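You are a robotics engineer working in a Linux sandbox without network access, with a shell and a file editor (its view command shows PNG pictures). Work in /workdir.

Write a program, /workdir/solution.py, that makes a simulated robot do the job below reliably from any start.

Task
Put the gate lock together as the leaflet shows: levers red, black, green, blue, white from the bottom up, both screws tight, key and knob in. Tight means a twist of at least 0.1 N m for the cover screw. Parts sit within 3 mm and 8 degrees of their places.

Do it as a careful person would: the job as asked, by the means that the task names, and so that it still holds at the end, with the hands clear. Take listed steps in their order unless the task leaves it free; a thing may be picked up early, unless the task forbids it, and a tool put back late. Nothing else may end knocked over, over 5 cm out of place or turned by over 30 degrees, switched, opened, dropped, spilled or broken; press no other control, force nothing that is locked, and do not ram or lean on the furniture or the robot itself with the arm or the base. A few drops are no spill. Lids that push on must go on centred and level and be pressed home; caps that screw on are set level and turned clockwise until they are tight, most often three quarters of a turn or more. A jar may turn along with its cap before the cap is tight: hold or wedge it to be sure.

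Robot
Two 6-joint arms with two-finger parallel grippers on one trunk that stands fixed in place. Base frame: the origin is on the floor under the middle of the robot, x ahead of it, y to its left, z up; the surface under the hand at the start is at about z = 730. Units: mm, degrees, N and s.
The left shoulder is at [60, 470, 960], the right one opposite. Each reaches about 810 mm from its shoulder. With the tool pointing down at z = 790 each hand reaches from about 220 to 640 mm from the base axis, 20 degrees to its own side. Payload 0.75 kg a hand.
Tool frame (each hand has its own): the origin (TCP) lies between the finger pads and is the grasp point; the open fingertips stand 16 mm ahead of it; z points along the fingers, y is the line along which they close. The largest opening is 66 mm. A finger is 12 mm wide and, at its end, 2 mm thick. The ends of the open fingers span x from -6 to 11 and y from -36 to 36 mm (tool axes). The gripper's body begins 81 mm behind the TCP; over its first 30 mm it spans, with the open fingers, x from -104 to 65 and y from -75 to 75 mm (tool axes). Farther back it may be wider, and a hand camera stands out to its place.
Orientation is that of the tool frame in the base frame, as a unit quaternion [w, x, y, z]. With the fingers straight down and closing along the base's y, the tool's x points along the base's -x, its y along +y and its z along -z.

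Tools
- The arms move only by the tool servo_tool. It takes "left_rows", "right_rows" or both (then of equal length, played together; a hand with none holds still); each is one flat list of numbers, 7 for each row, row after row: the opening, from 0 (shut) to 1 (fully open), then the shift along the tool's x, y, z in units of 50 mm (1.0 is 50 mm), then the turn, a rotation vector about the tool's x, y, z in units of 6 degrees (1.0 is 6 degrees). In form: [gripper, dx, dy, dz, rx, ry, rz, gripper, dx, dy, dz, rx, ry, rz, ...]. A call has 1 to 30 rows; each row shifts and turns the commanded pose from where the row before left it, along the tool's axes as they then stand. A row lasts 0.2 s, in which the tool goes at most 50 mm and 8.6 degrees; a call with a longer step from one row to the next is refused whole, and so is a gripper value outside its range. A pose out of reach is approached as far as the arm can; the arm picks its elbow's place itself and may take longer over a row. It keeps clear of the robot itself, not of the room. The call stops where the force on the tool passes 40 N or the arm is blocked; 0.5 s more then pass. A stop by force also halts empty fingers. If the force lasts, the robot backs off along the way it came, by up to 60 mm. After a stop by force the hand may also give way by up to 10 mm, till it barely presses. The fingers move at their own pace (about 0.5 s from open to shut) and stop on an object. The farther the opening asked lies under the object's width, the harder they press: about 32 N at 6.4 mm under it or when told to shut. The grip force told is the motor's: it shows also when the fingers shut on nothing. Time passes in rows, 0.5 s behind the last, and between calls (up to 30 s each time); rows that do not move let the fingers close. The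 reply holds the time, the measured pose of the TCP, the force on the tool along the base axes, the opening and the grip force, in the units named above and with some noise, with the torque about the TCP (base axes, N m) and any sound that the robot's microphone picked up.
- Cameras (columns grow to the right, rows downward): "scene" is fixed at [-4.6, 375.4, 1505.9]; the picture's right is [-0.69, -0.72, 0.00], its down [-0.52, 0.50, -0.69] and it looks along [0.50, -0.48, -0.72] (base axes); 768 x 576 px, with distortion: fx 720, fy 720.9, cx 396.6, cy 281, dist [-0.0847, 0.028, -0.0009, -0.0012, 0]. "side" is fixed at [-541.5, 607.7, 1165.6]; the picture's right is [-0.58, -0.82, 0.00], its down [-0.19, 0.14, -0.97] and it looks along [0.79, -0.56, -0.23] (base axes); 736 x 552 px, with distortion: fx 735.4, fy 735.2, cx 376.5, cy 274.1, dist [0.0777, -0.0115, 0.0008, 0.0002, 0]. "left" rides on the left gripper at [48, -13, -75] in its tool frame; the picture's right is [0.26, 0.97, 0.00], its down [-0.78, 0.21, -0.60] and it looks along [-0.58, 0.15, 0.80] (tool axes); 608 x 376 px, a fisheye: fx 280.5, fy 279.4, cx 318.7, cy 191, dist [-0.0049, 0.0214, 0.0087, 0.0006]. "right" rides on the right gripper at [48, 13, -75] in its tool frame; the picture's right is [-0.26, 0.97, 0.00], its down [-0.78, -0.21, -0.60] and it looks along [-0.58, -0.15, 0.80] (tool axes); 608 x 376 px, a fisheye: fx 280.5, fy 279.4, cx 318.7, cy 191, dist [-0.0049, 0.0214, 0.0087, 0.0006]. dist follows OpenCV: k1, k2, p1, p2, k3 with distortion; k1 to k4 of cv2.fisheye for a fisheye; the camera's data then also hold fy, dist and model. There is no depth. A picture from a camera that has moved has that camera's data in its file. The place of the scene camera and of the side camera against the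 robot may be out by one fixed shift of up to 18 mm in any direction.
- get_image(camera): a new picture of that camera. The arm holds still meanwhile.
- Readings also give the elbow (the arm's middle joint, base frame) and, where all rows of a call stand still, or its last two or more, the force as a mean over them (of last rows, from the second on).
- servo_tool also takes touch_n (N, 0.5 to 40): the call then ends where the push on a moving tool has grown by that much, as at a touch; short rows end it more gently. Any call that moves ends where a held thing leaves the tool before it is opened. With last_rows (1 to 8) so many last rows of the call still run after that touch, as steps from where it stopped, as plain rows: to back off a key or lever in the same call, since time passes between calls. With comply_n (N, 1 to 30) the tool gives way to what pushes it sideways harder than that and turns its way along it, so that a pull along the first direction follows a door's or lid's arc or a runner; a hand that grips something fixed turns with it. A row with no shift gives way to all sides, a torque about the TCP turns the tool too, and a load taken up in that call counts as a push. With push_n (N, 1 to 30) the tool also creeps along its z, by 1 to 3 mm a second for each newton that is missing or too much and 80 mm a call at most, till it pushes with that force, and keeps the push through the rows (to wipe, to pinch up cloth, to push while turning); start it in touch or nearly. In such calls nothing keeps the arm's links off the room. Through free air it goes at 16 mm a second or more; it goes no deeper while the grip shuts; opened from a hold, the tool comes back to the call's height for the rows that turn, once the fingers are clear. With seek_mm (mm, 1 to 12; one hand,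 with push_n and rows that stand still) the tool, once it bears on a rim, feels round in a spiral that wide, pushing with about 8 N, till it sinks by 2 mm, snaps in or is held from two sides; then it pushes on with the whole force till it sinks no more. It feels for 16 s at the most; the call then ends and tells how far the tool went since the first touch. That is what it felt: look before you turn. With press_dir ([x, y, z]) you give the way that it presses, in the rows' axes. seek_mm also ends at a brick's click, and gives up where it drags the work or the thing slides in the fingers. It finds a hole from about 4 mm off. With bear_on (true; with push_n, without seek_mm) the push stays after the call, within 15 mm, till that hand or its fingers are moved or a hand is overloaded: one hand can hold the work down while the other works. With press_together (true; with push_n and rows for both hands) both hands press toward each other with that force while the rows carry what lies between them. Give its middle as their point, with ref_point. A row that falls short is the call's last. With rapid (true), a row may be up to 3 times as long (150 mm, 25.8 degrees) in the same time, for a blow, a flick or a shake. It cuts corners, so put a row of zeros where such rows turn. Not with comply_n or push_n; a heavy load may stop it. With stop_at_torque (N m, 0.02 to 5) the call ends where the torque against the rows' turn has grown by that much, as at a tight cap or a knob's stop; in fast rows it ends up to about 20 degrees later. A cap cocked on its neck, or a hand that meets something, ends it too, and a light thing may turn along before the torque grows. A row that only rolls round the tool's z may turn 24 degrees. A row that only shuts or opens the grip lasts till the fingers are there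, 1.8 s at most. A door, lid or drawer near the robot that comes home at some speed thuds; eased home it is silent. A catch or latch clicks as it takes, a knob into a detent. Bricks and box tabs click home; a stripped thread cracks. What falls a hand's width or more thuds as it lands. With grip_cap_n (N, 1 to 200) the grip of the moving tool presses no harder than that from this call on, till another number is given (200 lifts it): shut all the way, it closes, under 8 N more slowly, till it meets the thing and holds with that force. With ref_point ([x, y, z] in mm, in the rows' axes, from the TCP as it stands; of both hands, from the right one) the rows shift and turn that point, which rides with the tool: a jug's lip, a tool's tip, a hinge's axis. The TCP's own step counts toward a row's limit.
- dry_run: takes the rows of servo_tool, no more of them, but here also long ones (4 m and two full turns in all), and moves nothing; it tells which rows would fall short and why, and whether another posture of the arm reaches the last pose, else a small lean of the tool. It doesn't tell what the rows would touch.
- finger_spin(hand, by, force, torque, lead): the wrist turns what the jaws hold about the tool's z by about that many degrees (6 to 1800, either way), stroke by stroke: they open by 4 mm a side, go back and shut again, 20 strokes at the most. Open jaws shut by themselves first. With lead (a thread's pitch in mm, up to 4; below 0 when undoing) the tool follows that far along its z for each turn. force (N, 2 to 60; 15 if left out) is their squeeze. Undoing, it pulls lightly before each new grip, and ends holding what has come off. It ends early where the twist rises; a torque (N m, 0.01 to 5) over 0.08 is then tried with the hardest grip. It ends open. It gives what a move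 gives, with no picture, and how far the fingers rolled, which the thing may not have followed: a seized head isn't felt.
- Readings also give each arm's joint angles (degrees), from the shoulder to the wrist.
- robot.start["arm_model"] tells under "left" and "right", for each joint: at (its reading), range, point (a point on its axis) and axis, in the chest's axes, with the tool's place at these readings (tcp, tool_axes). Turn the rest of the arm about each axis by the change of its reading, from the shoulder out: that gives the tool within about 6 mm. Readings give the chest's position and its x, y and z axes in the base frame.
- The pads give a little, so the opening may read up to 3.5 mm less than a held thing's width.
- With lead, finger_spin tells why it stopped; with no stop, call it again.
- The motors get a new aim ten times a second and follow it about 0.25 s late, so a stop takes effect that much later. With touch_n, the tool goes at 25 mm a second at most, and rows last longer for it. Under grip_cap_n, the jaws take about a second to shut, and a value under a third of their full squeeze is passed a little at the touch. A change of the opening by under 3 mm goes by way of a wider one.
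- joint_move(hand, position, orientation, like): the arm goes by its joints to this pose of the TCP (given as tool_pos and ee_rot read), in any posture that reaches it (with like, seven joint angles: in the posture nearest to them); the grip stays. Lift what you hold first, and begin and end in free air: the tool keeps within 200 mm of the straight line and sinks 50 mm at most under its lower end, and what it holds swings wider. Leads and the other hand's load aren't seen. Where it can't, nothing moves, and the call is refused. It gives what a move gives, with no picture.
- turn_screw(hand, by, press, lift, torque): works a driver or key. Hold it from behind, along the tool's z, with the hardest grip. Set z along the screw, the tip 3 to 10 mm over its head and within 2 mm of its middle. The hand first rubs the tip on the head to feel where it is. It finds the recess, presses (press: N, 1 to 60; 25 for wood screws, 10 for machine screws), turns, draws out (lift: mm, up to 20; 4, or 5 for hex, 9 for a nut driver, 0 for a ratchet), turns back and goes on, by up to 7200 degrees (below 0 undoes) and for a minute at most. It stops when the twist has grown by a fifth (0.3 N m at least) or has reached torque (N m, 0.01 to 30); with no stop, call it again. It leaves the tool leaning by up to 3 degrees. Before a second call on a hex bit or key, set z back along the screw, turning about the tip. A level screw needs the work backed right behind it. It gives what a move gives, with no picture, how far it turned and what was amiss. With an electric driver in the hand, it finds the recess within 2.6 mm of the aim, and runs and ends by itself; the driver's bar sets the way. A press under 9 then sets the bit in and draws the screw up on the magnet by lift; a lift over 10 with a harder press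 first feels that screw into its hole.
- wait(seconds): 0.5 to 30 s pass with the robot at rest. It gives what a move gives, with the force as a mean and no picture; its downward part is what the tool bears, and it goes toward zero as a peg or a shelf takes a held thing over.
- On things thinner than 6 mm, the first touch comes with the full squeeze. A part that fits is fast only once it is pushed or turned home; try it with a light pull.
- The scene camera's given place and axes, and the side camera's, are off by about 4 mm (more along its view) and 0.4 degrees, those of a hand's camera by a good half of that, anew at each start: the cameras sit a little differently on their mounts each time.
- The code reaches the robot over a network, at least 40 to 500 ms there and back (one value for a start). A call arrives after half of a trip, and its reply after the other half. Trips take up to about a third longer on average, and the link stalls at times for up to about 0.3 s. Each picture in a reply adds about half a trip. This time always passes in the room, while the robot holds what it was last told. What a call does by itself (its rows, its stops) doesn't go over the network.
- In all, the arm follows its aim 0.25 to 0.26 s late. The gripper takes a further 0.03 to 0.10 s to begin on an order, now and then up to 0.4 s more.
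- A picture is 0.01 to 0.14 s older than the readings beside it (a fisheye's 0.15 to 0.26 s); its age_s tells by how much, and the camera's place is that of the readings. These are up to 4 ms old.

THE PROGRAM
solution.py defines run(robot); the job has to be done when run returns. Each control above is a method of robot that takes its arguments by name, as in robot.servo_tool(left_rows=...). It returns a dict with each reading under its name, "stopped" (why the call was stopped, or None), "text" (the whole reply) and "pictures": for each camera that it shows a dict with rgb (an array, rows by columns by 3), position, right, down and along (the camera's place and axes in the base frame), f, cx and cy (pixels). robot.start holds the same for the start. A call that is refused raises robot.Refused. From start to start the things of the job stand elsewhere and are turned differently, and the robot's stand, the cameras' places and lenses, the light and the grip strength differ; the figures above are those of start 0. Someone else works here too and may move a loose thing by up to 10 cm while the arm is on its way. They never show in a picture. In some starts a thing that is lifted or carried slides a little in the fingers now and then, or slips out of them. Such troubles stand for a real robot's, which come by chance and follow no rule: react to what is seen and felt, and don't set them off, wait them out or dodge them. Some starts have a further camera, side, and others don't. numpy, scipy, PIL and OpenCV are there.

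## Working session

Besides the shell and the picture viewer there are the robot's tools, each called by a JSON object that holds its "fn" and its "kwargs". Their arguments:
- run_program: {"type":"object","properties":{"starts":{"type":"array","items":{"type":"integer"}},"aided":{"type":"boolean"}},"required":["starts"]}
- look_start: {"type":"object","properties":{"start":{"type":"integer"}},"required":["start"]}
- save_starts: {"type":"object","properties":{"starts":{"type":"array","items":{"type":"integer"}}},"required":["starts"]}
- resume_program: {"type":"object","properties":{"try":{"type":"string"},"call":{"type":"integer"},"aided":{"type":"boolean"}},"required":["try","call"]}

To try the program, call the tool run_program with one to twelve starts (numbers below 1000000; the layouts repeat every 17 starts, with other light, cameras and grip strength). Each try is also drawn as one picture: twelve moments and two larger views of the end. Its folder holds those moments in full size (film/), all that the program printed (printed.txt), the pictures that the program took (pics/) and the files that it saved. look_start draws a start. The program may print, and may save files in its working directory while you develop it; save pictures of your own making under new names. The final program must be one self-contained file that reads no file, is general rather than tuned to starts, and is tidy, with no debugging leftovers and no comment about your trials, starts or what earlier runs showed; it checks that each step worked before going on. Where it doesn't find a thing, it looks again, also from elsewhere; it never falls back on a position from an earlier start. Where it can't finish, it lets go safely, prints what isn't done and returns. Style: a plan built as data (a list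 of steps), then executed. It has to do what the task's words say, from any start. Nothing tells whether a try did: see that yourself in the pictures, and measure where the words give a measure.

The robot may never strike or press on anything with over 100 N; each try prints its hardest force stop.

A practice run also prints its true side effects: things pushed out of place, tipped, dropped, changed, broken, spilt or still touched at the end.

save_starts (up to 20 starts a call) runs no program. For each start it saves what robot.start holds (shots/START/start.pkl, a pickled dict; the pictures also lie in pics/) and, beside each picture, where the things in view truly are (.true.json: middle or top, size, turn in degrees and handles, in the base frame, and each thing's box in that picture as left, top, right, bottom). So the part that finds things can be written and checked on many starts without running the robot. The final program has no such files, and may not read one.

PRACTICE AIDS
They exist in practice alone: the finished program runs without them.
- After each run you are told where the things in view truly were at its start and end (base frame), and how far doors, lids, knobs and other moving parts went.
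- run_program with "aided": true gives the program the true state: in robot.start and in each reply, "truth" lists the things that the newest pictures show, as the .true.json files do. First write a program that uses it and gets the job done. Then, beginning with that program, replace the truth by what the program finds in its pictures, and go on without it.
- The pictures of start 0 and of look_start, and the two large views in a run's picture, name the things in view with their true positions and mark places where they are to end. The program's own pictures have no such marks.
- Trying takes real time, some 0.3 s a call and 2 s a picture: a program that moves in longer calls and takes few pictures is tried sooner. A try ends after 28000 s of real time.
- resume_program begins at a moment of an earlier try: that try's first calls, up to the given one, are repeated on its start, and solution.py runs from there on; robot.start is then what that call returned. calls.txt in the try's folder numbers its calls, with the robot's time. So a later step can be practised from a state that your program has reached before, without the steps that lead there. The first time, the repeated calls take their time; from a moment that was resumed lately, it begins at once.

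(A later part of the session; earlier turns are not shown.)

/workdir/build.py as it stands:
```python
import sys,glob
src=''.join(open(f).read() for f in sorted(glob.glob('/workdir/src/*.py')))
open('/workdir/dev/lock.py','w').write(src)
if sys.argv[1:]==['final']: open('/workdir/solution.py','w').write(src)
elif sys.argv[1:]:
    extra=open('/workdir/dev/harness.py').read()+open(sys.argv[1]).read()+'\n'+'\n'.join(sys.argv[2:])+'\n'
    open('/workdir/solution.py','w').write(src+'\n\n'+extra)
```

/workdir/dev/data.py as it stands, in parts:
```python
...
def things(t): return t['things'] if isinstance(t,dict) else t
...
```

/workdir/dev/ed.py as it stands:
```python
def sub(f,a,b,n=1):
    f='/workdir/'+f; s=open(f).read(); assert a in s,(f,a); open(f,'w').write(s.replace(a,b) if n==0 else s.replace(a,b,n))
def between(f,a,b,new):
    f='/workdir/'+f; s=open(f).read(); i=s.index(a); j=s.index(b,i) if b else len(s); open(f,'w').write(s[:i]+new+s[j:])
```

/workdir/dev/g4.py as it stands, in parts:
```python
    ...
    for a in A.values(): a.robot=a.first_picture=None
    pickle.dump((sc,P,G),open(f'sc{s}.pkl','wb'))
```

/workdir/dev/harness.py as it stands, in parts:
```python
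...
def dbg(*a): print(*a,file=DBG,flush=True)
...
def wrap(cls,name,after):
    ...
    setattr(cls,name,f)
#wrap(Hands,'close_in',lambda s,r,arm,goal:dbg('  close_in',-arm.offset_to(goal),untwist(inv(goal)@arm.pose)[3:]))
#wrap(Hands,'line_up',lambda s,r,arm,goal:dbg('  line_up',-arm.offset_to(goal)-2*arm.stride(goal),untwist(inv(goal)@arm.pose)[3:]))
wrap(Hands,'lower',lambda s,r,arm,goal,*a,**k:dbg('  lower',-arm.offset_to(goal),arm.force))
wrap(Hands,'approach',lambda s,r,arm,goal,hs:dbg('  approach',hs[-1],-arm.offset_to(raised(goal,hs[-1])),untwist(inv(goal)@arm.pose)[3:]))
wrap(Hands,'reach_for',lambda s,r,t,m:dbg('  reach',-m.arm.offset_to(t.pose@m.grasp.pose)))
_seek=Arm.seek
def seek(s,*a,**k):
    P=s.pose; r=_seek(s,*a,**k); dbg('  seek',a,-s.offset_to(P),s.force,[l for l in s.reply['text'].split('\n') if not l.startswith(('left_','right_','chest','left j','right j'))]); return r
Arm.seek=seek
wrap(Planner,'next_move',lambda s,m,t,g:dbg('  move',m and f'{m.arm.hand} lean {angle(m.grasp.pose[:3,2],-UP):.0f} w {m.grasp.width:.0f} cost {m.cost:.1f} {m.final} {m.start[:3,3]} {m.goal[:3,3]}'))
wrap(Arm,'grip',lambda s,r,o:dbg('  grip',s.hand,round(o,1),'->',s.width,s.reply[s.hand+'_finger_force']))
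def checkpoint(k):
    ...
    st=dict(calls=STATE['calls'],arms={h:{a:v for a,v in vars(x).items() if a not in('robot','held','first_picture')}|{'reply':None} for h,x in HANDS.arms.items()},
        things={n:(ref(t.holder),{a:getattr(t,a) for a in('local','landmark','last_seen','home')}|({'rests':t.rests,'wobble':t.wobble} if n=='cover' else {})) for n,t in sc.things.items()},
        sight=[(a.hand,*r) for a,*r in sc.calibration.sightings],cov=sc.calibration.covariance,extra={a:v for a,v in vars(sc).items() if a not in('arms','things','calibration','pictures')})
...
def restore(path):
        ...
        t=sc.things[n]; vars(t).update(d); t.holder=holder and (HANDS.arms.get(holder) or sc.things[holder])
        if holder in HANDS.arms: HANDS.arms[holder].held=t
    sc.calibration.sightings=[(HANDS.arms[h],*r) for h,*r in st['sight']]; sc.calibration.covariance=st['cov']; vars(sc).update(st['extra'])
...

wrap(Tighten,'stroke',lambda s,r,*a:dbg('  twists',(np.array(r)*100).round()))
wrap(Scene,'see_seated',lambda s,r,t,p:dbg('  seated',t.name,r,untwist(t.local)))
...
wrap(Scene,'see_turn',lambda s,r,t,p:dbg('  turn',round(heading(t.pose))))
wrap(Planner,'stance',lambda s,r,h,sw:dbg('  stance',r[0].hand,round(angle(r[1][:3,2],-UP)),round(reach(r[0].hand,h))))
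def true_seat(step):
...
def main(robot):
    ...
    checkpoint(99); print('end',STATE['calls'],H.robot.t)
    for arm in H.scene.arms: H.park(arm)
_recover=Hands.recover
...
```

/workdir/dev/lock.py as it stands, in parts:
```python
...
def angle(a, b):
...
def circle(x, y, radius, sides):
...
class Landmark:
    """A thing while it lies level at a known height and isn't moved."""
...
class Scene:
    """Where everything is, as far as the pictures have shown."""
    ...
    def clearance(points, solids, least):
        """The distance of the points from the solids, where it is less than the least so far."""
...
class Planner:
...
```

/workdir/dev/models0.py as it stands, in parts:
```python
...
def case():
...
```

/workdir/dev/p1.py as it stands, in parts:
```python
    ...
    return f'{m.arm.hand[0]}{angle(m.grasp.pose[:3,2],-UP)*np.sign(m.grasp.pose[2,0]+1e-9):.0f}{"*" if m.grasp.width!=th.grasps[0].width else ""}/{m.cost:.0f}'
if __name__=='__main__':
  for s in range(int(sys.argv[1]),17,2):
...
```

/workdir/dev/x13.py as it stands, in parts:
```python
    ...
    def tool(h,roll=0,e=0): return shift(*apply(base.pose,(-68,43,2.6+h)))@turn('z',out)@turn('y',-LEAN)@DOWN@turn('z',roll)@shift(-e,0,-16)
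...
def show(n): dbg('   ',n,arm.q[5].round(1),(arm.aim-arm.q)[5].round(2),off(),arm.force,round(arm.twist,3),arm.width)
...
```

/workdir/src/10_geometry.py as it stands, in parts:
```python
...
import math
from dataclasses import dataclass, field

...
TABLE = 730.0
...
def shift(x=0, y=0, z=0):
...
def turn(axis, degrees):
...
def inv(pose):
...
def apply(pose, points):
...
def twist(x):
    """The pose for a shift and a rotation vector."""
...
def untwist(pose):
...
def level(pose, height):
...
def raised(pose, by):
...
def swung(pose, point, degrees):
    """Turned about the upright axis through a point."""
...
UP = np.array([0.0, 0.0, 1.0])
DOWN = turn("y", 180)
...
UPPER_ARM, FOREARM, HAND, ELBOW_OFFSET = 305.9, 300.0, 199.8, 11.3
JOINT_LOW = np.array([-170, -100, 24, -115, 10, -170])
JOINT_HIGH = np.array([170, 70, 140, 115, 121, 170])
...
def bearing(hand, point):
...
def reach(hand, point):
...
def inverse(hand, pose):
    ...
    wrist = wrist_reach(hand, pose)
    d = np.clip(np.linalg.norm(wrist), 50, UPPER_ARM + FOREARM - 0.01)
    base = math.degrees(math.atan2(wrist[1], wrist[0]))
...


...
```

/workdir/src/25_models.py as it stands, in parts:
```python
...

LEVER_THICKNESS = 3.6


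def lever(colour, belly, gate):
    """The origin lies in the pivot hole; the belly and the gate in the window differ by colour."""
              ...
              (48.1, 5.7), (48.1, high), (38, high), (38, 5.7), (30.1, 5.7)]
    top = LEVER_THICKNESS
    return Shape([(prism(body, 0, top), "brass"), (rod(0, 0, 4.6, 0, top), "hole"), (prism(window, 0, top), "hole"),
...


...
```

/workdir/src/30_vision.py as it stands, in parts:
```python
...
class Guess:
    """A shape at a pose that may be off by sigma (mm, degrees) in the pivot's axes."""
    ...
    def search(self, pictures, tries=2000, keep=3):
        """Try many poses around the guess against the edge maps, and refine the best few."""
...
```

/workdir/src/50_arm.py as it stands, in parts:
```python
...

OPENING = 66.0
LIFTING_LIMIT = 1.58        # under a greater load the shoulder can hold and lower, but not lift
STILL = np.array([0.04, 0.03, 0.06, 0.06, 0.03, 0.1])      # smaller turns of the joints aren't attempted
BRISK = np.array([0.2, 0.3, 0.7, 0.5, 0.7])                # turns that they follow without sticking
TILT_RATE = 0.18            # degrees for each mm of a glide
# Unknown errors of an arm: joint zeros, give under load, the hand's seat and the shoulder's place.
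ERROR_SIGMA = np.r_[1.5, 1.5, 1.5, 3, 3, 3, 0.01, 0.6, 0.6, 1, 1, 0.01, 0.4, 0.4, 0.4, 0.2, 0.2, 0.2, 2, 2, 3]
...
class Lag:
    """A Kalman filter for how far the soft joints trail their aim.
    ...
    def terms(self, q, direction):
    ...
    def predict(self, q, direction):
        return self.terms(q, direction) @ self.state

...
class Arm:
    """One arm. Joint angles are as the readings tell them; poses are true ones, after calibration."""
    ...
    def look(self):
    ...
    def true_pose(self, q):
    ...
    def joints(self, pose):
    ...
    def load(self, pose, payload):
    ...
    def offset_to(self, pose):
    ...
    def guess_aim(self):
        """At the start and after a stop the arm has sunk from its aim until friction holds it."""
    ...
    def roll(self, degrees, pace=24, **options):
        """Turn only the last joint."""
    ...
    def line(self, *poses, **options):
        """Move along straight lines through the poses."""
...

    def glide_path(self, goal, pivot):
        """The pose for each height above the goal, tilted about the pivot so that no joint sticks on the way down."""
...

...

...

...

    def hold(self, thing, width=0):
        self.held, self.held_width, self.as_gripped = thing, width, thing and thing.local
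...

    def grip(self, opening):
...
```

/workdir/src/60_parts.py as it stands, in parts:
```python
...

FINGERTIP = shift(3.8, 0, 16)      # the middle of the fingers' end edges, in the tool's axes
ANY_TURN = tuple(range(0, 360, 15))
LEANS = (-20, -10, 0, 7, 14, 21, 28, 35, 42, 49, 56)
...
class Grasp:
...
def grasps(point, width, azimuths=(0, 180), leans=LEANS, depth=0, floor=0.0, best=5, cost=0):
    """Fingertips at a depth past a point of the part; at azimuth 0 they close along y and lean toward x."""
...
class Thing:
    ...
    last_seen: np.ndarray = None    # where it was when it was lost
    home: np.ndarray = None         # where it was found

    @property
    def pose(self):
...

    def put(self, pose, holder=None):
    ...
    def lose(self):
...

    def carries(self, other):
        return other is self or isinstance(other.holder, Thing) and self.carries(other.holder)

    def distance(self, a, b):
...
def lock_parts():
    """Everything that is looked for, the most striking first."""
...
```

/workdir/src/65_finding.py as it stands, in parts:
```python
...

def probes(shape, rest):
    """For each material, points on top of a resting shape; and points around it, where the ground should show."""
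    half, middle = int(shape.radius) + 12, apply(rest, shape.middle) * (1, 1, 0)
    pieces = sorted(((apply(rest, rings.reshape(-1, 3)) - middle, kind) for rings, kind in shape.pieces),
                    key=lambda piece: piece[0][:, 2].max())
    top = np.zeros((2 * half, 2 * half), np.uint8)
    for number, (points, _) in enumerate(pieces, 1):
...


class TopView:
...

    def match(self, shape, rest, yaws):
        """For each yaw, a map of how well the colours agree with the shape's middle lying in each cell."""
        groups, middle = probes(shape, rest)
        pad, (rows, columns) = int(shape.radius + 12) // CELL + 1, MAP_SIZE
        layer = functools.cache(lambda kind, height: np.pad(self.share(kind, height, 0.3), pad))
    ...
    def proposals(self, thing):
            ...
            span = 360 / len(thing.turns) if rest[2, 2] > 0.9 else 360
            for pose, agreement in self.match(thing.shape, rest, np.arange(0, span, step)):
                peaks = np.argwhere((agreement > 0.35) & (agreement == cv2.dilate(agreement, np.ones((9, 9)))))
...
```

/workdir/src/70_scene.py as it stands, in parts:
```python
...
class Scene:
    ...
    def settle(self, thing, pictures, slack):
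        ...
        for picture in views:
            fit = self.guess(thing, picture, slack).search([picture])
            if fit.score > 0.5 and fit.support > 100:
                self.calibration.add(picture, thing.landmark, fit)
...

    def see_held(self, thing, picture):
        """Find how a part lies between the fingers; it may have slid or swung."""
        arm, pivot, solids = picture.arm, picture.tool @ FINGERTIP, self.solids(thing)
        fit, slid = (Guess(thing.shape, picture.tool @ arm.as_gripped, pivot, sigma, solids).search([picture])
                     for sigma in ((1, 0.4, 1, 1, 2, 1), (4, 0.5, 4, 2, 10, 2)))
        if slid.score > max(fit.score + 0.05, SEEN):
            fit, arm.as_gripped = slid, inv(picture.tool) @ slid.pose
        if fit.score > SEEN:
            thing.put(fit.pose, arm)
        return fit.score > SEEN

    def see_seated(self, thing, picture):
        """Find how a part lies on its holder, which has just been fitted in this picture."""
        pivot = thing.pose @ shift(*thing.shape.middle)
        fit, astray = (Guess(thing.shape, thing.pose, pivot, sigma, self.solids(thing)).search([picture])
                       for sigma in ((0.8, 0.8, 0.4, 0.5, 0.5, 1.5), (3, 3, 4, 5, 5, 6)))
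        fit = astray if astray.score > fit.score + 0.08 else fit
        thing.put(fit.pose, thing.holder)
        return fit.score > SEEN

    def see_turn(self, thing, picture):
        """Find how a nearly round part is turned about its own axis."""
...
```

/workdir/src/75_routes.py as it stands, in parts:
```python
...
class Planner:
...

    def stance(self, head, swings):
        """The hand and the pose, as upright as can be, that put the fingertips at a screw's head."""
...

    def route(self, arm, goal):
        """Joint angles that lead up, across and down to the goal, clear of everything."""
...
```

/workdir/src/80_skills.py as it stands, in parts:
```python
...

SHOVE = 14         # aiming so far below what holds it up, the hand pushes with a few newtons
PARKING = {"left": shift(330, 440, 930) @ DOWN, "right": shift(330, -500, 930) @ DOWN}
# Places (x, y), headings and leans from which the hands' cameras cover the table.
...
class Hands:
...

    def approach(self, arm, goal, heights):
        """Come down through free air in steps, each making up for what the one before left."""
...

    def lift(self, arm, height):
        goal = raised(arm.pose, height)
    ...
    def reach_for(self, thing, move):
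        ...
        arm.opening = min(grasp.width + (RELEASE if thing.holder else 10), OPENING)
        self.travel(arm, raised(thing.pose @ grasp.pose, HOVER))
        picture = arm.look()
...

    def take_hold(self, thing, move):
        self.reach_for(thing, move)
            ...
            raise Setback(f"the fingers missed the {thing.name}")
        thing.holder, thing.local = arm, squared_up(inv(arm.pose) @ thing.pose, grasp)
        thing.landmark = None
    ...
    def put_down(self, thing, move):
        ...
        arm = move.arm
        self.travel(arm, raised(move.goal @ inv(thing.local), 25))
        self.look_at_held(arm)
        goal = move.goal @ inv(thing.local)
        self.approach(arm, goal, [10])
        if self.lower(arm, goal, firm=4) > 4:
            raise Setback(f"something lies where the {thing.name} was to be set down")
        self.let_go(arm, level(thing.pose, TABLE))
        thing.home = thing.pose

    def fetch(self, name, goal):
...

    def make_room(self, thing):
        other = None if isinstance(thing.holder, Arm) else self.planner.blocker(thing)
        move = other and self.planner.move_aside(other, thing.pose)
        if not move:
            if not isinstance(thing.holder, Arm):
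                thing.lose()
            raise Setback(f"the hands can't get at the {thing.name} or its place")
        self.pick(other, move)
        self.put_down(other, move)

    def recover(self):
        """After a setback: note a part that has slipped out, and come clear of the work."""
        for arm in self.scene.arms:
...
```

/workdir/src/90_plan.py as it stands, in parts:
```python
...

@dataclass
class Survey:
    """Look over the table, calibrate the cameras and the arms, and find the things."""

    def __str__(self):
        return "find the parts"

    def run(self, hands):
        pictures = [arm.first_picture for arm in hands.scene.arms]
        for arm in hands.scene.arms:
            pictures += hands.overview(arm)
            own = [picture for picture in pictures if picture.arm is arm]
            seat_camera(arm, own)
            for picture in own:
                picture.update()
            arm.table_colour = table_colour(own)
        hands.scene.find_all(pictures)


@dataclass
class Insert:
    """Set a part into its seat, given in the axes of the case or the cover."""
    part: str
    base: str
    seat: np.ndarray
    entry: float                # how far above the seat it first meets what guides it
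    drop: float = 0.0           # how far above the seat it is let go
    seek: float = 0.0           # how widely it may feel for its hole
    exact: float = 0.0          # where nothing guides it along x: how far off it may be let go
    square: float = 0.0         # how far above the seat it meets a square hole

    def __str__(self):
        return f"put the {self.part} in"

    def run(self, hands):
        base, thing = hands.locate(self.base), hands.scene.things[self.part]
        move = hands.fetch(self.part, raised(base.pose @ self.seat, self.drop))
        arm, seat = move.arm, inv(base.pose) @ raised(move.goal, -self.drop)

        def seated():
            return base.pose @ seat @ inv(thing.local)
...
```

```bash
cd /workdir; python3 - <<'E'
import sys; sys.path.insert(0,'dev')
from ed import *
# geometry
sub('src/10_geometry.py','from dataclasses import dataclass, field','from dataclasses import dataclass, field, replace')
sub('src/10_geometry.py','UPPER_ARM + FOREARM - 0.01)','UPPER_ARM + FOREARM - 1.7)')
# arm
between('src/50_arm.py','    def glide_path','    def hold(self','')
sub('src/50_arm.py','''BRISK = np.array([0.2, 0.3, 0.7, 0.5, 0.7])                # turns that they follow without sticking
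TILT_RATE = 0.18            # degrees for each mm of a glide
''','')
sub('src/50_arm.py','        return self.terms(q, direction) @ self.state','        return np.clip(self.terms(q, direction) @ self.state, -5, 5)')
open('src/50_arm.py','a').write('''

class Glide:
    """A way straight down for a point of the tool. A slight tilt fades out on it, so that no joint comes to stick."""
    BRISK = np.array([0.2, 0.3, 0.7, 0.5, 0.7])     # the least turns that the joints follow well
    RATE, TOP = 0.18, 22                            # degrees of tilt for each mm of height, up to this height

    def __init__(self, arm, goal, pivot=FINGERTIP):
        self.arm, self.pivot = arm, pivot[:3, 3]

        def briskness(tilt):
            self.tilt = tilt
            low, high, top = (arm.joints(self.above(goal, height)) for height in (0, 5, self.TOP))
            change = (low - high)[:5] / self.BRISK
            return min(change[1], *np.abs(change)) + min(0, *top - JOINT_LOW, *JOINT_HIGH - top)

        self.tilt = max(circle(0, 0, self.RATE, 16), key=briskness)

    def above(self, goal, height):
        point, tilt = apply(goal, self.pivot), min(height, self.TOP) * self.tilt
        return shift(*point + height * UP) @ twist(np.r_[0, 0, 0, tilt, 0]) @ shift(*-point) @ goal

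    def miss(self, goal):
        """How far the point is off its way."""
        return np.linalg.norm((apply(goal, self.pivot) - apply(self.arm.pose, self.pivot))[:2])
''')
sub('src/60_parts.py','''FINGERTIP = shift(3.8, 0, 16)      # the middle of the fingers' end edges, in the tool's axes
''','')
sub('src/50_arm.py','OPENING = 66.0\n','''OPENING = 66.0
FINGERTIP = shift(3.8, 0, 16)      # the middle of the fingers' end edges, in the tool's axes
''')
# finding: composite colours
sub('src/65_finding.py','''def probes(shape, rest):
    """For each material, points on top of a resting shape; and points around it, where the ground should show."""
    half, middle = int(shape.radius) + 12, apply(rest, shape.middle) * (1, 1, 0)
    pieces = sorted(((apply(rest, rings.reshape(-1, 3)) - middle, kind) for rings, kind in shape.pieces),
                    key=lambda piece: piece[0][:, 2].max())
''','''def probes(thing, rest):
    """For each material, points on top of a resting thing; and points around it, where the ground should show."""
    half, middle = int(thing.shape.radius) + 12, apply(rest, thing.shape.middle) * (1, 1, 0)
    pieces = sorted(((points - middle, kind) for points, kind in thing.pieces(rest)),
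                    key=lambda piece: piece[0][:, 2].max())
''')
sub('src/65_finding.py','''    def match(self, shape, rest, yaws):
        """For each yaw, a map of how well the colours agree with the shape's middle lying in each cell."""
        groups, middle = probes(shape, rest)
        pad, (rows, columns) = int(shape.radius + 12)''','''    def match(self, thing, rest, yaws):
        """For each yaw, a map of how well the colours agree with the thing's middle lying in each cell."""
        groups, middle = probes(thing, rest)
        pad, (rows, columns) = int(1.5 * thing.shape.radius + 18)''')
sub('src/65_finding.py','self.match(thing.shape, rest,','self.match(thing, rest,')
sub('src/60_parts.py','''    home: np.ndarray = None         # where it was found
''','''    home: np.ndarray = None         # where it was found
    fitted: set = field(default_factory=set)    # the parts that were seated in it
''')
sub('src/60_parts.py','''    def carries(self, other):''','''    def pieces(self, pose):
        """The corners and the kind of each of its pieces, and of those of the parts in it."""
        return ([(apply(pose, rings.reshape(-1, 3)), kind) for rings, kind in self.shape.pieces]
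                + [piece for part in self.fitted for piece in part.pieces(pose @ part.local)])

    def carries(self, other):''')
sub('src/60_parts.py','fitted: set = field(default_factory=set)    #','fitted: list = field(default_factory=list)      #')
sub('src/25_models.py','LEVER_THICKNESS = 3.6\n\n\n','\n')
sub('src/25_models.py','top = LEVER_THICKNESS','top = 3.6')
# vision
open('src/30_vision.py','a').write('''
    def search_twice(self, picture, wider, margin=0.05):
        """The fit near the guess, unless a wider search finds a clearly better one."""
        near = self.search([picture])
        far = replace(self, sigma=np.hypot(self.sigma, wider)).search([picture])
        return far if far.score > near.score + margin and far.support > near.support else near
''')
# scene
sub('src/70_scene.py','fit = self.guess(thing, picture, slack).search([picture])\n        if fit.score < SEEN','fit = self.guess(thing, picture, slack).search_twice(picture, (6, 6, 0, 0, 0, 5))\n        if fit.score < SEEN')
sub('src/70_scene.py','''            thing.home = thing.pose
''','''            if thing.home is None or thing.distance(thing.home, thing.pose) > 50:
                thing.home = thing.pose
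''')
between('src/70_scene.py','    def see_held','    def see_turn','''    def see_held(self, thing, picture):
        """Find how a part lies between the fingers; it may have slid or swung."""
        arm = picture.arm
        fit = Guess(thing.shape, picture.tool @ arm.as_gripped, picture.tool @ FINGERTIP, (1, 0.4, 1, 1, 2, 1),
                    self.solids(thing)).search_twice(picture, (4, 0.3, 4, 2, 10, 2))
        if fit.score < SEEN:
            return False
        if np.abs(untwist(inv(picture.tool @ arm.as_gripped) @ fit.pose)).max() > 3:
            arm.as_gripped = inv(picture.tool) @ fit.pose
        thing.put(fit.pose, arm)
        return True

    def see_seated(self, thing, picture):
        """Find how a part lies on its holder, which has just been fitted in this picture, if it shows well enough."""
        fit = Guess(thing.shape, thing.pose, thing.pose @ shift(*thing.shape.middle), (0.8, 0.8, 0.4, 0.5, 0.5, 1.5),
                    self.solids(thing)).search_twice(picture, (3, 3, 4, 5, 5, 6), 0.1)
        if fit.score > SEEN and fit.support > 80:
            thing.put(fit.pose, thing.holder)

''')
# planner
between('src/75_routes.py','    def stance','    def route','''    def stance(self, head):
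        """The hand that can stand most upright over a screw's head, and its lean."""
        for lean in range(2, 33):
            for arm in sorted(self.scene.arms, key=lambda arm: reach(arm.hand, head)):
                pose = shift(*head) @ turn("z", bearing(arm.hand, head)) @ turn("y", -lean) @ DOWN @ shift(z=-16)
                if arm.joints(pose)[2] > 34:
                    return arm, lean
        raise Setback("the screw is out of reach")

''')
# skills
sub('src/80_skills.py','''SHOVE = 14         # aiming so far below what holds it up, the hand pushes with a few newtons
''','')
between('src/80_skills.py','    def approach','    def lift','''    def approach(self, glide, goal, heights):
        """Come down through free air in steps, each making up for what the one before left."""
        for height in heights:
            self.check(glide.arm.line(glide.above(goal, height)))

    def lower(self, arm, goal):
        """Feel down to the goal in steps so short that a stop takes a few newtons. Returns the height that is left."""
        left, stalls = -arm.offset_to(goal)[2], 0
        while left > 1 and stalls < 2:
            height = max(left - 4.5 - stalls, -0.3 - 2 * stalls)
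            self.check(arm.line(raised(goal, height), free=False))
            before, left = left, -arm.offset_to(goal)[2]
            stalls = stalls + 1 if before - left < 1.8 else 0
        return left

''')
between('src/80_skills.py','''        self.travel(arm, raised(thing.pose @ grasp.pose, HOVER))''','    def take_hold','''        glide = Glide(arm, thing.pose @ grasp.pose)
        self.travel(arm, glide.above(thing.pose @ grasp.pose, HOVER))
        picture = arm.look()
        self.expect(thing, picture, np.hypot((3, 3, 0.5, 0.5, 0.5, 3), np.divide(thing.wobble, 2)))
        goal = thing.pose @ grasp.pose
        if thing.nearly_round:
            self.scene.see_turn(thing, picture)
            move.grasp = Grasp(inv(thing.pose) @ goal, grasp.width, 0)
        self.approach(glide, goal, (20, 12, 5))
        if self.lower(arm, goal) > 3:
            self.lift(arm, HOVER)
            raise Setback(f"something holds the fingers off the {thing.name}")

''')
sub('src/80_skills.py','''        thing.holder, thing.local = arm,''','''        thing.holder, thing.local = arm,''')
sub('src/80_skills.py','''        self.travel(arm, raised(move.goal @ inv(thing.local), 25))
        self.look_at_held(arm)
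        goal = move.goal @ inv(thing.local)
        self.approach(arm, goal, [10])
        if self.lower(arm, goal, firm=4) > 4:
''','''        glide = Glide(arm, move.goal @ inv(thing.local), thing.local)
        self.travel(arm, glide.above(move.goal @ inv(thing.local), 25))
        self.look_at_held(arm)
        goal = move.goal @ inv(thing.local)
        self.approach(glide, goal, (13, 6))
        if self.lower(arm, goal) > 5:
''')
between('src/80_skills.py','    def make_room','    def recover','''    def make_room(self, thing):
        if self.planner.first_holds(thing):
            raise Setback(f"the hands can't get at the {thing.name}'s place")
        other = self.planner.blocker(thing)
        move = other and self.planner.move_aside(other, thing.pose)
        if not move:
            thing.lose()
            raise Setback(f"the hands can't get at the {thing.name}")
        self.pick(other, move)
        self.put_down(other, move)

''')
# plan
between('src/90_plan.py','@dataclass\nclass Insert','@dataclass\nclass DrawNear','''@dataclass
class Insert:
    """Set a part into its seat, given in the axes of the case or the cover."""
    part: str
    base: str
    seat: np.ndarray
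    entry: float                # how far above the seat it first meets what guides it
    drop: float = 0.0           # how far above the seat it is let go
    exact: float = 0.0          # where nothing guides it along x: how far off it may be let go
    square: float = 0.0         # how far above the seat it meets a square hole
    NUDGES = (0, 0), (0, 0), (0.6, 0), (-0.6, 0), (0, 0.6), (0, -0.6)

    def __str__(self):
        return f"put the {self.part} in"

    def run(self, hands):
        base, thing = hands.locate(self.base), hands.scene.things[self.part]
        move = hands.fetch(self.part, raised(base.pose @ self.seat, self.drop))
        arm, seat = move.arm, inv(base.pose) @ raised(move.goal, -self.drop)

        def hand_at(height, nudge=(0, 0)):
            """The hand's pose when the part is so far above its seat."""
            return base.pose @ shift(*nudge, height) @ seat @ inv(thing.local)

        glide = Glide(arm, hand_at(self.entry), thing.local)
        self.arrive(hands, glide, base, hand_at)
        for nudge in self.NUDGES:
            self.line_up(hands, glide, base, functools.partial(hand_at, self.entry - 2, nudge))
            if self.push_home(hands, arm, hand_at(self.drop, nudge)):
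                break
            hands.lift(arm, arm.offset_to(hand_at(self.entry + 19))[2])
        else:
            raise Setback(f"the {self.part} won't go in")
        self.adjust(hands, glide, base, functools.partial(hand_at, self.drop))
        hands.let_go(arm, base.pose @ seat, base)
        self.confirm(hands, arm, base, thing, seat)
        base.fitted.append(thing)

    def aim(self, hands, arm, base):
        hands.expect(base, hands.look_at_held(arm))

    def arrive(self, hands, glide, base, hand_at):
        hands.travel(glide.arm, glide.above(hand_at(self.entry), 26))
        self.aim(hands, glide.arm, base)

    def line_up(self, hands, glide, base, goal):
        """Glide down to where the part just enters."""
        hands.approach(glide, goal(), [15])
        self.aim(hands, glide.arm, base)
        hands.approach(glide, goal(), (10, 5))
        if glide.miss(goal()) > 1:
            hands.approach(glide, goal(), (15, 10, 5))
        hands.check(glide.arm.line(goal(), free=False))

    def push_home(self, hands, arm, goal):
        left = hands.lower(arm, goal)
        for degrees in (6, -6, 12, -12, 18, -18, 24, -24, 30, -30, 36, -36, 42, -42) if self.square else ():
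            if abs(left - self.square) > 3:
                break
            turned = swung(goal, (goal @ arm.held.local)[:3, 3], degrees)
            hands.check(arm.line(raised(turned, left + 3), free=False))
            left = hands.lower(arm, turned)
        return left < 2.2

    def adjust(self, hands, glide, base, goal):
        for _ in range(5 if self.exact else 0):
            self.aim(hands, glide.arm, base)
            if abs((glide.arm.pose @ glide.arm.held.local - goal() @ glide.arm.held.local)[:3, 3] @ base.pose[:3, 0]) < self.exact:
                return
            for height in (11, 7, 3.5, 0):
                hands.check(glide.arm.line(glide.above(goal(), height), free=False))

    def confirm(self, hands, arm, base, thing, seat):
        picture = arm.look()
        hands.expect(base, picture)
        hands.scene.see_seated(thing, picture)
        off = untwist(inv(seat) @ thing.local)
        if np.linalg.norm(off[:3]) > 3 or np.linalg.norm(off[3:5 if len(thing.turns) > 1 else 6]) > 8:
            raise Setback(f"the {self.part} isn't in its place")


@dataclass
class Close(Insert):
    """Set the cover on. It hides the case, which is therefore measured from beside it."""

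    def aim(self, hands, arm, base):
        hands.scene.see(base, hands.look_at_held(arm), (0.7, 0.7, 0.1, 0.1, 0.1, 0.2))

    def arrive(self, hands, glide, base, hand_at):
        hands.travel(glide.arm, hands.planner.peek(glide.arm, hand_at(self.entry + 30), base))
        hands.expect(base, hands.look_at_held(glide.arm))
        hands.travel(glide.arm, glide.above(hand_at(self.entry), 24))

    def confirm(self, hands, arm, case, cover, seat):
        """From now on the cover is what is seen of the lock."""
        hands.expect(cover, arm.look(), (1, 1, 1, 1, 1, 1))
        cover.put(cover.pose)
        case.holder, case.local, case.landmark = cover, inv(seat), None
        cover.rests, cover.wobble, cover.home = (seat,), 0, cover.pose
        cover.landmark = Landmark(level(cover.pose, TABLE + seat[2, 3]))


''')
between('src/90_plan.py','@dataclass\nclass Tighten',None,'''@dataclass
class Tighten:
    """Turn a screw down with the fingers: by long rolls of the wrist, then by short strokes till it is tight."""
    part: str
    turned: float = 0
    THREAD, ROLL, OPEN, TIGHT = 2160, 300, 21, 0.1

    def __str__(self):
        return f"tighten the {self.part}"

    def run(self, hands):
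        cover, screw = hands.locate("cover"), hands.scene.things[self.part]
        hole = (*screw.local[:2, 3], 4)
        arm, lean = hands.planner.stance(apply(cover.pose, hole))

        def stance(roll, aside):
            """The fingertips just over the cover, with the screw so far aside from the wrist's axis."""
            head = apply(cover.pose, hole) + UP * lean / 10
            return (shift(*head) @ turn("z", bearing(arm.hand, head)) @ turn("y", -lean) @ DOWN
                    @ turn("z", roll) @ shift(-aside, 0, -16))

        arm.opening = self.OPEN
        hands.travel(arm, raised(stance(0, 0), 25))
        while self.turned + self.ROLL < self.THREAD:
            self.pinch(hands, arm, cover, functools.partial(stance, -self.ROLL / 2, 0))
            hands.check(arm.roll(self.ROLL))
            self.turned += self.ROLL
            self.release(hands, arm)
        tight = 0
        for _ in range(20):
            self.pinch(hands, arm, cover, functools.partial(stance, -20, 2))
            tight += self.stroke(hands, arm) > self.TIGHT
            self.release(hands, arm)
            if tight == 4:
                screw.local = shift(*hole[:2], -16.9)
                return hands.lift(arm, 25)
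        raise Setback(f"the {self.part} doesn't come tight")

    def pinch(self, hands, arm, cover, stance):
        hands.check(arm.roll(arm.joints(stance())[5] - arm.q[5]))
        hands.expect(cover, arm.look())
        glide = Glide(arm, stance())
        hands.approach(glide, stance(), (13, 8.5, 4))
        hands.check(arm.line(stance(), free=False))
        arm.grip(0)
        if not grips(arm, 11):
            raise Setback(f"the fingers missed the {self.part}")

    @staticmethod
    def stroke(hands, arm):
        """Roll on till the screw holds against it. Returns the twist."""
        for degrees in (10, 18, 18, 18, 18):
            hands.check(arm.roll(degrees, pace=5 if degrees == 10 else 18))
            if arm.twist > 0.08:
                break
        return arm.twist

    def release(self, hands, arm):
        arm.grip(self.OPEN)
        hands.check(arm.line(raised(arm.pose, 17)))


@dataclass
class Withdraw:
    """Put down what is still held, and take the hands away."""

    def __str__(self):
        return "take the hands clear"

    def run(self, hands):
        for arm in hands.scene.arms:
            move = arm.held and hands.planner.move_aside(arm.held)
            if move:
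                hands.put_down(arm.held, move)
        for arm in hands.scene.arms:
            hands.park(arm)


# ---------------------------------------------------------------- the plan

SCREW_HOLES = {"first screw": (-68, 43), "second screw": (66, -43)}

PLAN = [
    Survey(),
    Insert("bolt", "case", shift(30.1, -2, 4), 33, exact=0.6),
    Insert("ring", "case", shift(2, -36, 4), 23, drop=5),
    *(Insert(colour + " lever", "case", shift(-40, -2, 8 + 4 * k) @ turn("z", 1), 29 - 4 * k, drop=1.5)
      for k, colour in enumerate(LEVERS)),
    Insert("latch", "case", shift(28.8, 44.8, 4), 25, drop=9, exact=0.8),
    Insert("follower", "case", shift(-18, 32, 4), 4.5),
    DrawNear(tuple(SCREW_HOLES.values())),
    Close("cover", "case", shift(0, 0, 29.4), 8),
    *(step for name, hole in SCREW_HOLES.items()
      for step in (Insert(name, "cover", shift(*hole, -10.4), 13), Tighten(name))),
    Insert("key", "cover", shift(2, -36, -16), 19),
    Insert("knob", "cover", shift(-18, 32, -18), 31, square=17),
]
ATTEMPTS = 5


def carry_out(step, hands):
    for _ in range(ATTEMPTS):
        try:
            step.run(hands)
            return True
        except (Setback, hands.robot.Refused) as setback:
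            print(f"{step}: {setback}")
            hands.recover()
    return False


def run(robot):
    hands = Hands(robot)
    for number, step in enumerate(PLAN):
        if not carry_out(step, hands):
            print("Not done:", "; ".join(map(str, PLAN[number:])))
            break
    carry_out(Withdraw(), hands)
''')
E
python3 build.py && cd dev && python3 -c "import lock"; grep -n "entry\|follower" /workdir/src/90_plan.py | tail -5
```

```text
54:            hands.lift(arm, arm.offset_to(hand_at(self.entry + 19))[2])
66:        hands.travel(glide.arm, glide.above(hand_at(self.entry), 26))
113:        hands.travel(glide.arm, hands.planner.peek(glide.arm, hand_at(self.entry + 30), base))
115:        hands.travel(glide.arm, glide.above(hand_at(self.entry), 24))
248:    Insert("follower", "case", shift(-18, 32, 4), 4.5),
```

```bash
cd /workdir; python3 - <<'E'
import sys; sys.path.insert(0,'dev')
from ed import *
sub('src/90_plan.py','    turned: float = 0\n','')
sub('src/90_plan.py','self.turned','screw.turned',0)
sub('src/60_parts.py','''    fitted: list''','''    turned: float = 0               # how far it was screwed in
    fitted: list''')
sub('src/90_plan.py','''            if abs((glide.arm.pose @ glide.arm.held.local - goal() @ glide.arm.held.local)[:3, 3] @ base.pose[:3, 0]) < self.exact:
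''','''            if abs(glide.offset(goal()) @ base.pose[:3, 0]) < self.exact:
''')
sub('src/90_plan.py','glide.miss(goal()) > 1:','np.linalg.norm(glide.offset(goal())[:2]) > 1:')
between('src/50_arm.py','    def miss(self',None,'''    def offset(self, goal):
        return apply(goal, self.pivot) - apply(self.arm.pose, self.pivot)
''')
between('dev/harness.py',"#wrap(Hands,'close_in'","wrap(Planner,'next_move'",'''wrap(Hands,'lower',lambda s,r,arm,goal,*a,**k:dbg('  lower',-arm.offset_to(goal),arm.force))
wrap(Hands,'approach',lambda s,r,g,goal,hs:dbg('  approach',hs[-1],-g.offset(goal)-hs[-1]*UP,untwist(inv(g.above(goal,hs[-1]))@g.arm.pose)[3:]))
wrap(Insert,'line_up',lambda s,r,h,g,b,goal:dbg('  lineup',-g.offset(goal()),g.arm.force,g.arm.q.round()))
wrap(Insert,'aim',lambda s,r,h,arm,b:dbg('  aim',untwist(inv(s.seat)@inv(b.pose)@arm.held.pose)))
wrap(Insert,'adjust',lambda s,r,h,g,b,goal:s.exact and dbg('  adjusted',-g.offset(goal())@b.pose[:3,:3]))
wrap(Hands,'reach_for',lambda s,r,t,m:dbg('  reach',-m.arm.offset_to(t.pose@m.grasp.pose)))
''')
sub('dev/harness.py',"wrap(Tighten,'stroke',lambda s,r,*a:dbg('  twists',(np.array(r)*100).round()))",'''_stroke=Tighten.stroke
def stroke(h,arm):
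    r=_stroke(h,arm); dbg('  twist',round(r,3),round(arm.q[5]),arm.force,[(x['centre'],x['yaw']) for x in ROBOT.last if x['name'] in('cover screw','lock case') and x['centre'][2]>745]); return r
Tighten.stroke=staticmethod(stroke)''')
sub('dev/harness.py',"lambda s,r,h,sw:dbg('  stance',r[0].hand,round(angle(r[1][:3,2],-UP)),","lambda s,r,h:dbg('  stance',r[0].hand,r[1],")
sub('dev/harness.py',"('local','landmark','last_seen','home')}","('local','landmark','last_seen','home','turned')}")
sub('dev/harness.py',"        if holder in HANDS.arms:","        if holder in('case','cover') and n!='case': sc.things[holder].fitted.append(t)\n        if holder in HANDS.arms:")
sub('dev/harness.py',"    for arm in H.scene.arms: H.park(arm)","    carry_out(Withdraw(),H)")
E
cat > dev/dry.py <<'E'
'''kinematic dry run of the plan on surveyed scenes'''
from util import *
import sys,lock,traceback
def install(sc):
    for a in sc.arms:
        a.lag=Lag(a.hand); a.robot=None; a.held=None; a.as_gripped=None; a.opening=66; a.twist=0; a.guess_aim()
    old=sc.things; sc.things={t.name:t for t in lock_parts()}
    for n,t in sc.things.items(): t.local,t.home,t.landmark=old[n].local,old[n].local,old[n].landmark
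N={'calls':0,'rows':0,'looks':0}; OUT=[]
def play(s,rows,**o):
    N['calls']+=1; N['rows']+=len(rows); q=s.aim.copy()
    for _ in range(3): q=s.aim-s.lag.predict(q,s.direction)
    s.q=q; s.width=max(s.opening,s.held_width if s.held else 0); s.twist=0.15
Arm.play=play
_follow=Arm.follow
def follow(s,path,*a,**k):
    qs=[s.q]+list(path); m=min(min((q-JOINT_LOW).min(),(JOINT_HIGH-q).min()) for q in path)
    if m<0: OUT.append(f'LIM{m:.0f}')
    solids=SC.solids(*[t for t in SC.things.values() if s.held and s.held.carries(t)]); worst=9
    for p,q in zip(qs,qs[1:]):
        for x in np.linspace(p,q,2+int(np.abs(p-q).max()/4))[1:]:
            worst=min(worst,SC.clearance(apply(s.true_pose(x),hand_points(s.opening or s.width)),solids,9))
    if worst<-1.5 and s.opening>0: OUT.append(f'HIT{worst:.0f}')
    return _follow(s,path,*a,**k)
Arm.follow=follow
def look(s): N['looks']+=1
Arm.look=look
Scene.see=Scene.see_held=lambda s,*a:True
Scene.see_seated=Scene.see_turn=lambda s,*a:None
lock.grips=lambda a,w:True
def loc(s,n):
    t=s.scene.things[n]
    if t.pose is None: raise Setback('lost '+n)
    return t
Hands.locate=loc
_pick=Hands.pick
def pick(s,t,m):
    OUT.append(f'{"" if t.name==PART else t.name[:4]+"@"}{m.arm.hand[0]}{angle(m.grasp.pose[:3,2],-UP):.0f}{"*" if m.grasp.width!=t.grasps[0].width else ""}/{m.cost:.0f}'); _pick(s,t,m)
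Hands.pick=pick
_drag=Hands.drag
def drag(s,a,step): OUT.append(f'drag{np.linalg.norm(step):.0f}'); _drag(s,a,step)
Hands.drag=drag
_st=Planner.stance
def stance(s,h):
    r=_st(s,h); OUT.append(f'{r[0].hand[0]}{r[1]}'); return r
Planner.stance=stance
if __name__=='__main__':
  for s in map(int,sys.argv[1].split(',')):
    SC,P,G=pickle.load(open(f'sc{s}.pkl','rb')); install(SC); t=time.process_time()
    H=Hands.__new__(Hands); H.scene=SC; H.arms={a.hand:a for a in SC.arms}; H.planner=Planner(SC); line=[]
    for k in N: N[k]=0
    for st in PLAN[1:]+[Withdraw()]:
        PART=getattr(st,'part',''); OUT.clear()
        try: st.run(H)
        except Setback as e:
            OUT.append(f'FAIL({e})')
            for a in SC.arms:
                if a.held: a.held.put(a.held.pose); a.hold(None)
            if isinstance(st,Insert): SC.things[st.part].put(SC.things[st.base].pose@st.seat,SC.things[st.base])
        line.append((PART[:3] if isinstance(st,Insert) else type(st).__name__[:2])+':'+'>'.join(dict.fromkeys(OUT)))
    print(s,' '.join(line),N,round(time.process_time()-t),flush=True)
E
python3 build.py; cd dev; export OMP_NUM_THREADS=1; (timeout 500 python3 dry.py 0,2,4,6,8,10,12,14,16 > o1 2>&1 & timeout 500 python3 dry.py 1,3,5,7,9,11,13,15 > o2 2>&1; wait); cat o1 o2
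```

```text
0 bol:r14/2 rin:r35/5 red:l35/7 bla:l35/7 gre:l21*/4>r7/2 blu:l35/6 whi:l35/5>HIT-2 lat:r0/4 fol:r35/4 Dr:drag16 cov:r0/8>drag12 fir:r21/2 Ti:r7 sec:r14/1 Ti:r2 key:r28/2 kno:r14/2 Wi: {'calls': 483, 'rows': 1365, 'looks': 99} 11
2 bol:r10/2 rin:r14/2 red:l21/2>r0/2 bla:r14/3 gre:l28*/5>HIT-2>r7/2 blu:r21/3 whi:r28/4>HIT-2 lat:r10/3 fol:l14/2>r0/2 Dr: cov:r0/2 fir:r35/4 Ti:r2 sec:r35/4 Ti:r2 key:r14/1 kno:r14/1 Wi: {'calls': 503, 'rows': 1568, 'looks': 103} 14
4 bol:r14/2 rin:l14/2 red:l14/2 bla:l7/3 gre:l14/2 blu:l14/3 whi:l14/2 lat:r7/3 fol:l21/3 Dr:drag40 cov:r10/7 fir:l14/1 Ti:l2 sec:l28/2 Ti:r2 key:l49/6 kno:r35/2 Wi: {'calls': 472, 'rows': 1411, 'looks': 96} 9
6 bol:r14/2 rin:l42/10 red:l28/4 bla:l28/6 gre:l28/4 blu:l28/4 whi:l28/4>HIT-2 lat:r10/3 fol:r0/2 Dr:drag20 cov:r7/5 fir:l21/3 Ti:r2 sec:l35/4 Ti:r2 key:r42/4 kno:r42/3 Wi: {'calls': 470, 'rows': 1431, 'looks': 96} 14
8 bol:r14/3 rin:l14/1>r14/1 red:l14/2>r14/2 bla:r42/7 gre:l21*/4>r14/2 blu:l14/2>r14/2 whi:l14/2>r14/2 lat:r0/3 fol:l0/2>r14/2 Dr: cov:r14/10>drag48 fir:l49/7 Ti:r2 sec:r28/3 Ti:r2 key:r28/2 kno:r42/3 Wi: {'calls': 554, 'rows': 1726, 'looks': 112} 32
10 bol:r7/3 rin:r14/2 red:l35/5 bla:l35/7 gre:l35/5 blu:l35/6 whi:l35/5>HIT-2 lat:r10/4 fol:r7/2 Dr: cov:r0/2 fir:r28/2 Ti:r2 sec:r35/4 Ti:r2 key:r7/1 kno:r14/1 Wi: {'calls': 457, 'rows': 1320, 'looks': 94} 9
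12 bol:r14/2 rin:r21/2 red:l28/6 bla:l28/4 gre:l28*/5>HIT-2>r28/3 blu:l28/4 whi:l28/4 lat:r0/2 fol:r28/5 Dr:drag24 cov:r14/3 fir:r14/1 Ti:r2 sec:knob@r28/2>r35/3 Ti:r2 key:r21/2 kno:r35/2 Wi: {'calls': 496, 'rows': 1428, 'looks': 102} 12
14 bol:r14/2 rin:r21/3 red:l21/2 bla:l21/3 gre:l21/3 blu:l21/3 whi:l21/3 lat:r0/3 fol:r7/2 Dr:drag24 cov:r7/5 fir:l21/2 Ti:r2 sec:l35/3 Ti:r2 key:r21/1 kno:r21/1 Wi: {'calls': 470, 'rows': 1373, 'looks': 96} 7
16 bol:r14/2 rin:r0/1 red:l14/2>r7/2 bla:r21/3 gre:l21/3>r7/2 blu:r35/5 whi:l7/1>r14/2 lat:r10/4 fol:l7/1>r7/1 Dr: cov:r0/2 fir:r7/1 Ti:r2 sec:r7/1 Ti:r2 key:r21/2 kno:r21/1 Wi: {'calls': 519, 'rows': 1498, 'looks': 106} 17
1 bol:r10/2 rin:l21/3 red:l14/2 bla:l14/3 gre:l14/2 blu:l14/3 whi:l14/2 lat:r10/3 fol:l21/4 Dr: cov:r10/5 fir:r21/2 Ti:l3 sec:r7/1 Ti:r2 key:r28/2 kno:r28/1 Wi: {'calls': 461, 'rows': 1354, 'looks': 94} 9
3 bol:r10/3 rin:r0/1 red:r28/6 bla:r14/2 gre:l14/2>r0/2 blu:r14/2 whi:r21/3 lat:r0/2 fol:r7/1 Dr: cov:r0/1 fir:r49/7 Ti:r2 sec:r0/1 Ti:r2 key:r7/1 kno:r14/1 Wi: {'calls': 471, 'rows': 1365, 'looks': 97} 11
5 bol:r14/3 rin:r21/2 red:l28/3 bla:l28/6 gre:l28/4 blu:l28/5 whi:l28/4>HIT-2 lat:r0/3 fol:r14/2 Dr: cov:r0/2 fir:l21/2 Ti:r2 sec:r7/1 Ti:r2 key:r21/2 kno:r21/1 Wi: {'calls': 459, 'rows': 1351, 'looks': 94} 10
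7 bol:r14/2 rin:l35/6 red:l20/6 bla:l28/4 gre:l28/4 blu:l28/4 whi:l28/3>HIT-2 lat:r0/3 fol:l0/2>r14/2 Dr:drag24 cov:r7/4 fir:r14/1 Ti:r2 sec:l14/1>r7/1 Ti:r2 key:r42/4 kno:r42/2 Wi: {'calls': 498, 'rows': 1574, 'looks': 102} 29
9 bol:r10/2 rin:r0/1 red:l7/2>r14/2 bla:r28/4 gre:l14/2>r7/2 blu:r35/7 whi:l7/1>r14/2 lat:r10/3 fol:r28/4 Dr: cov:r0/2 fir:r7/1 Ti:r2 sec:l42/5>r7/1 Ti:r2 key:r21/2 kno:r21/2 Wi: {'calls': 519, 'rows': 1590, 'looks': 106} 35
11 bol:r7/3 rin:FAIL(the hands can't get at the ring) red:l28/3 bla:r35/5 gre:l28/3 blu:l21/4 whi:l21/3 lat:r10/5 fol:l28/6 Dr: cov:r10/3 fir:r7/1 Ti:r2 sec:l42/5 Ti:r2 key:r14/1 kno:r21/1 Wi: {'calls': 445, 'rows': 1369, 'looks': 89} 10
13 bol:r14/2 rin:FAIL(the hands can't get at the ring) red:l35/4 bla:l35/7 gre:l35/5 blu:l35/5 whi:l35/5>HIT-2 lat:r10/3 fol:l14/1>r14/1 Dr: cov:r21/5>drag20 fir:r21/2 Ti:r2 sec:l21/1>r7/1 Ti:r2 key:r35/3 kno:r21/1 Wi: {'calls': 472, 'rows': 1366, 'looks': 95} 28
15 bol:r14/2 rin:l49/12 red:l28/4 bla:l28/5 gre:l28/4 blu:l28/4 whi:l28/4 lat:r0/3 fol:r14/2 Dr: cov:r0/4 fir:r14/1 Ti:r2 sec:l28/2>r7/1 Ti:r2 key:r42/4 kno:r35/3 Wi: {'calls': 473, 'rows': 1397, 'looks': 97} 32
```

```bash
cd /workdir; python3 build.py dev/x0.py
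```

```text
(no output)
```

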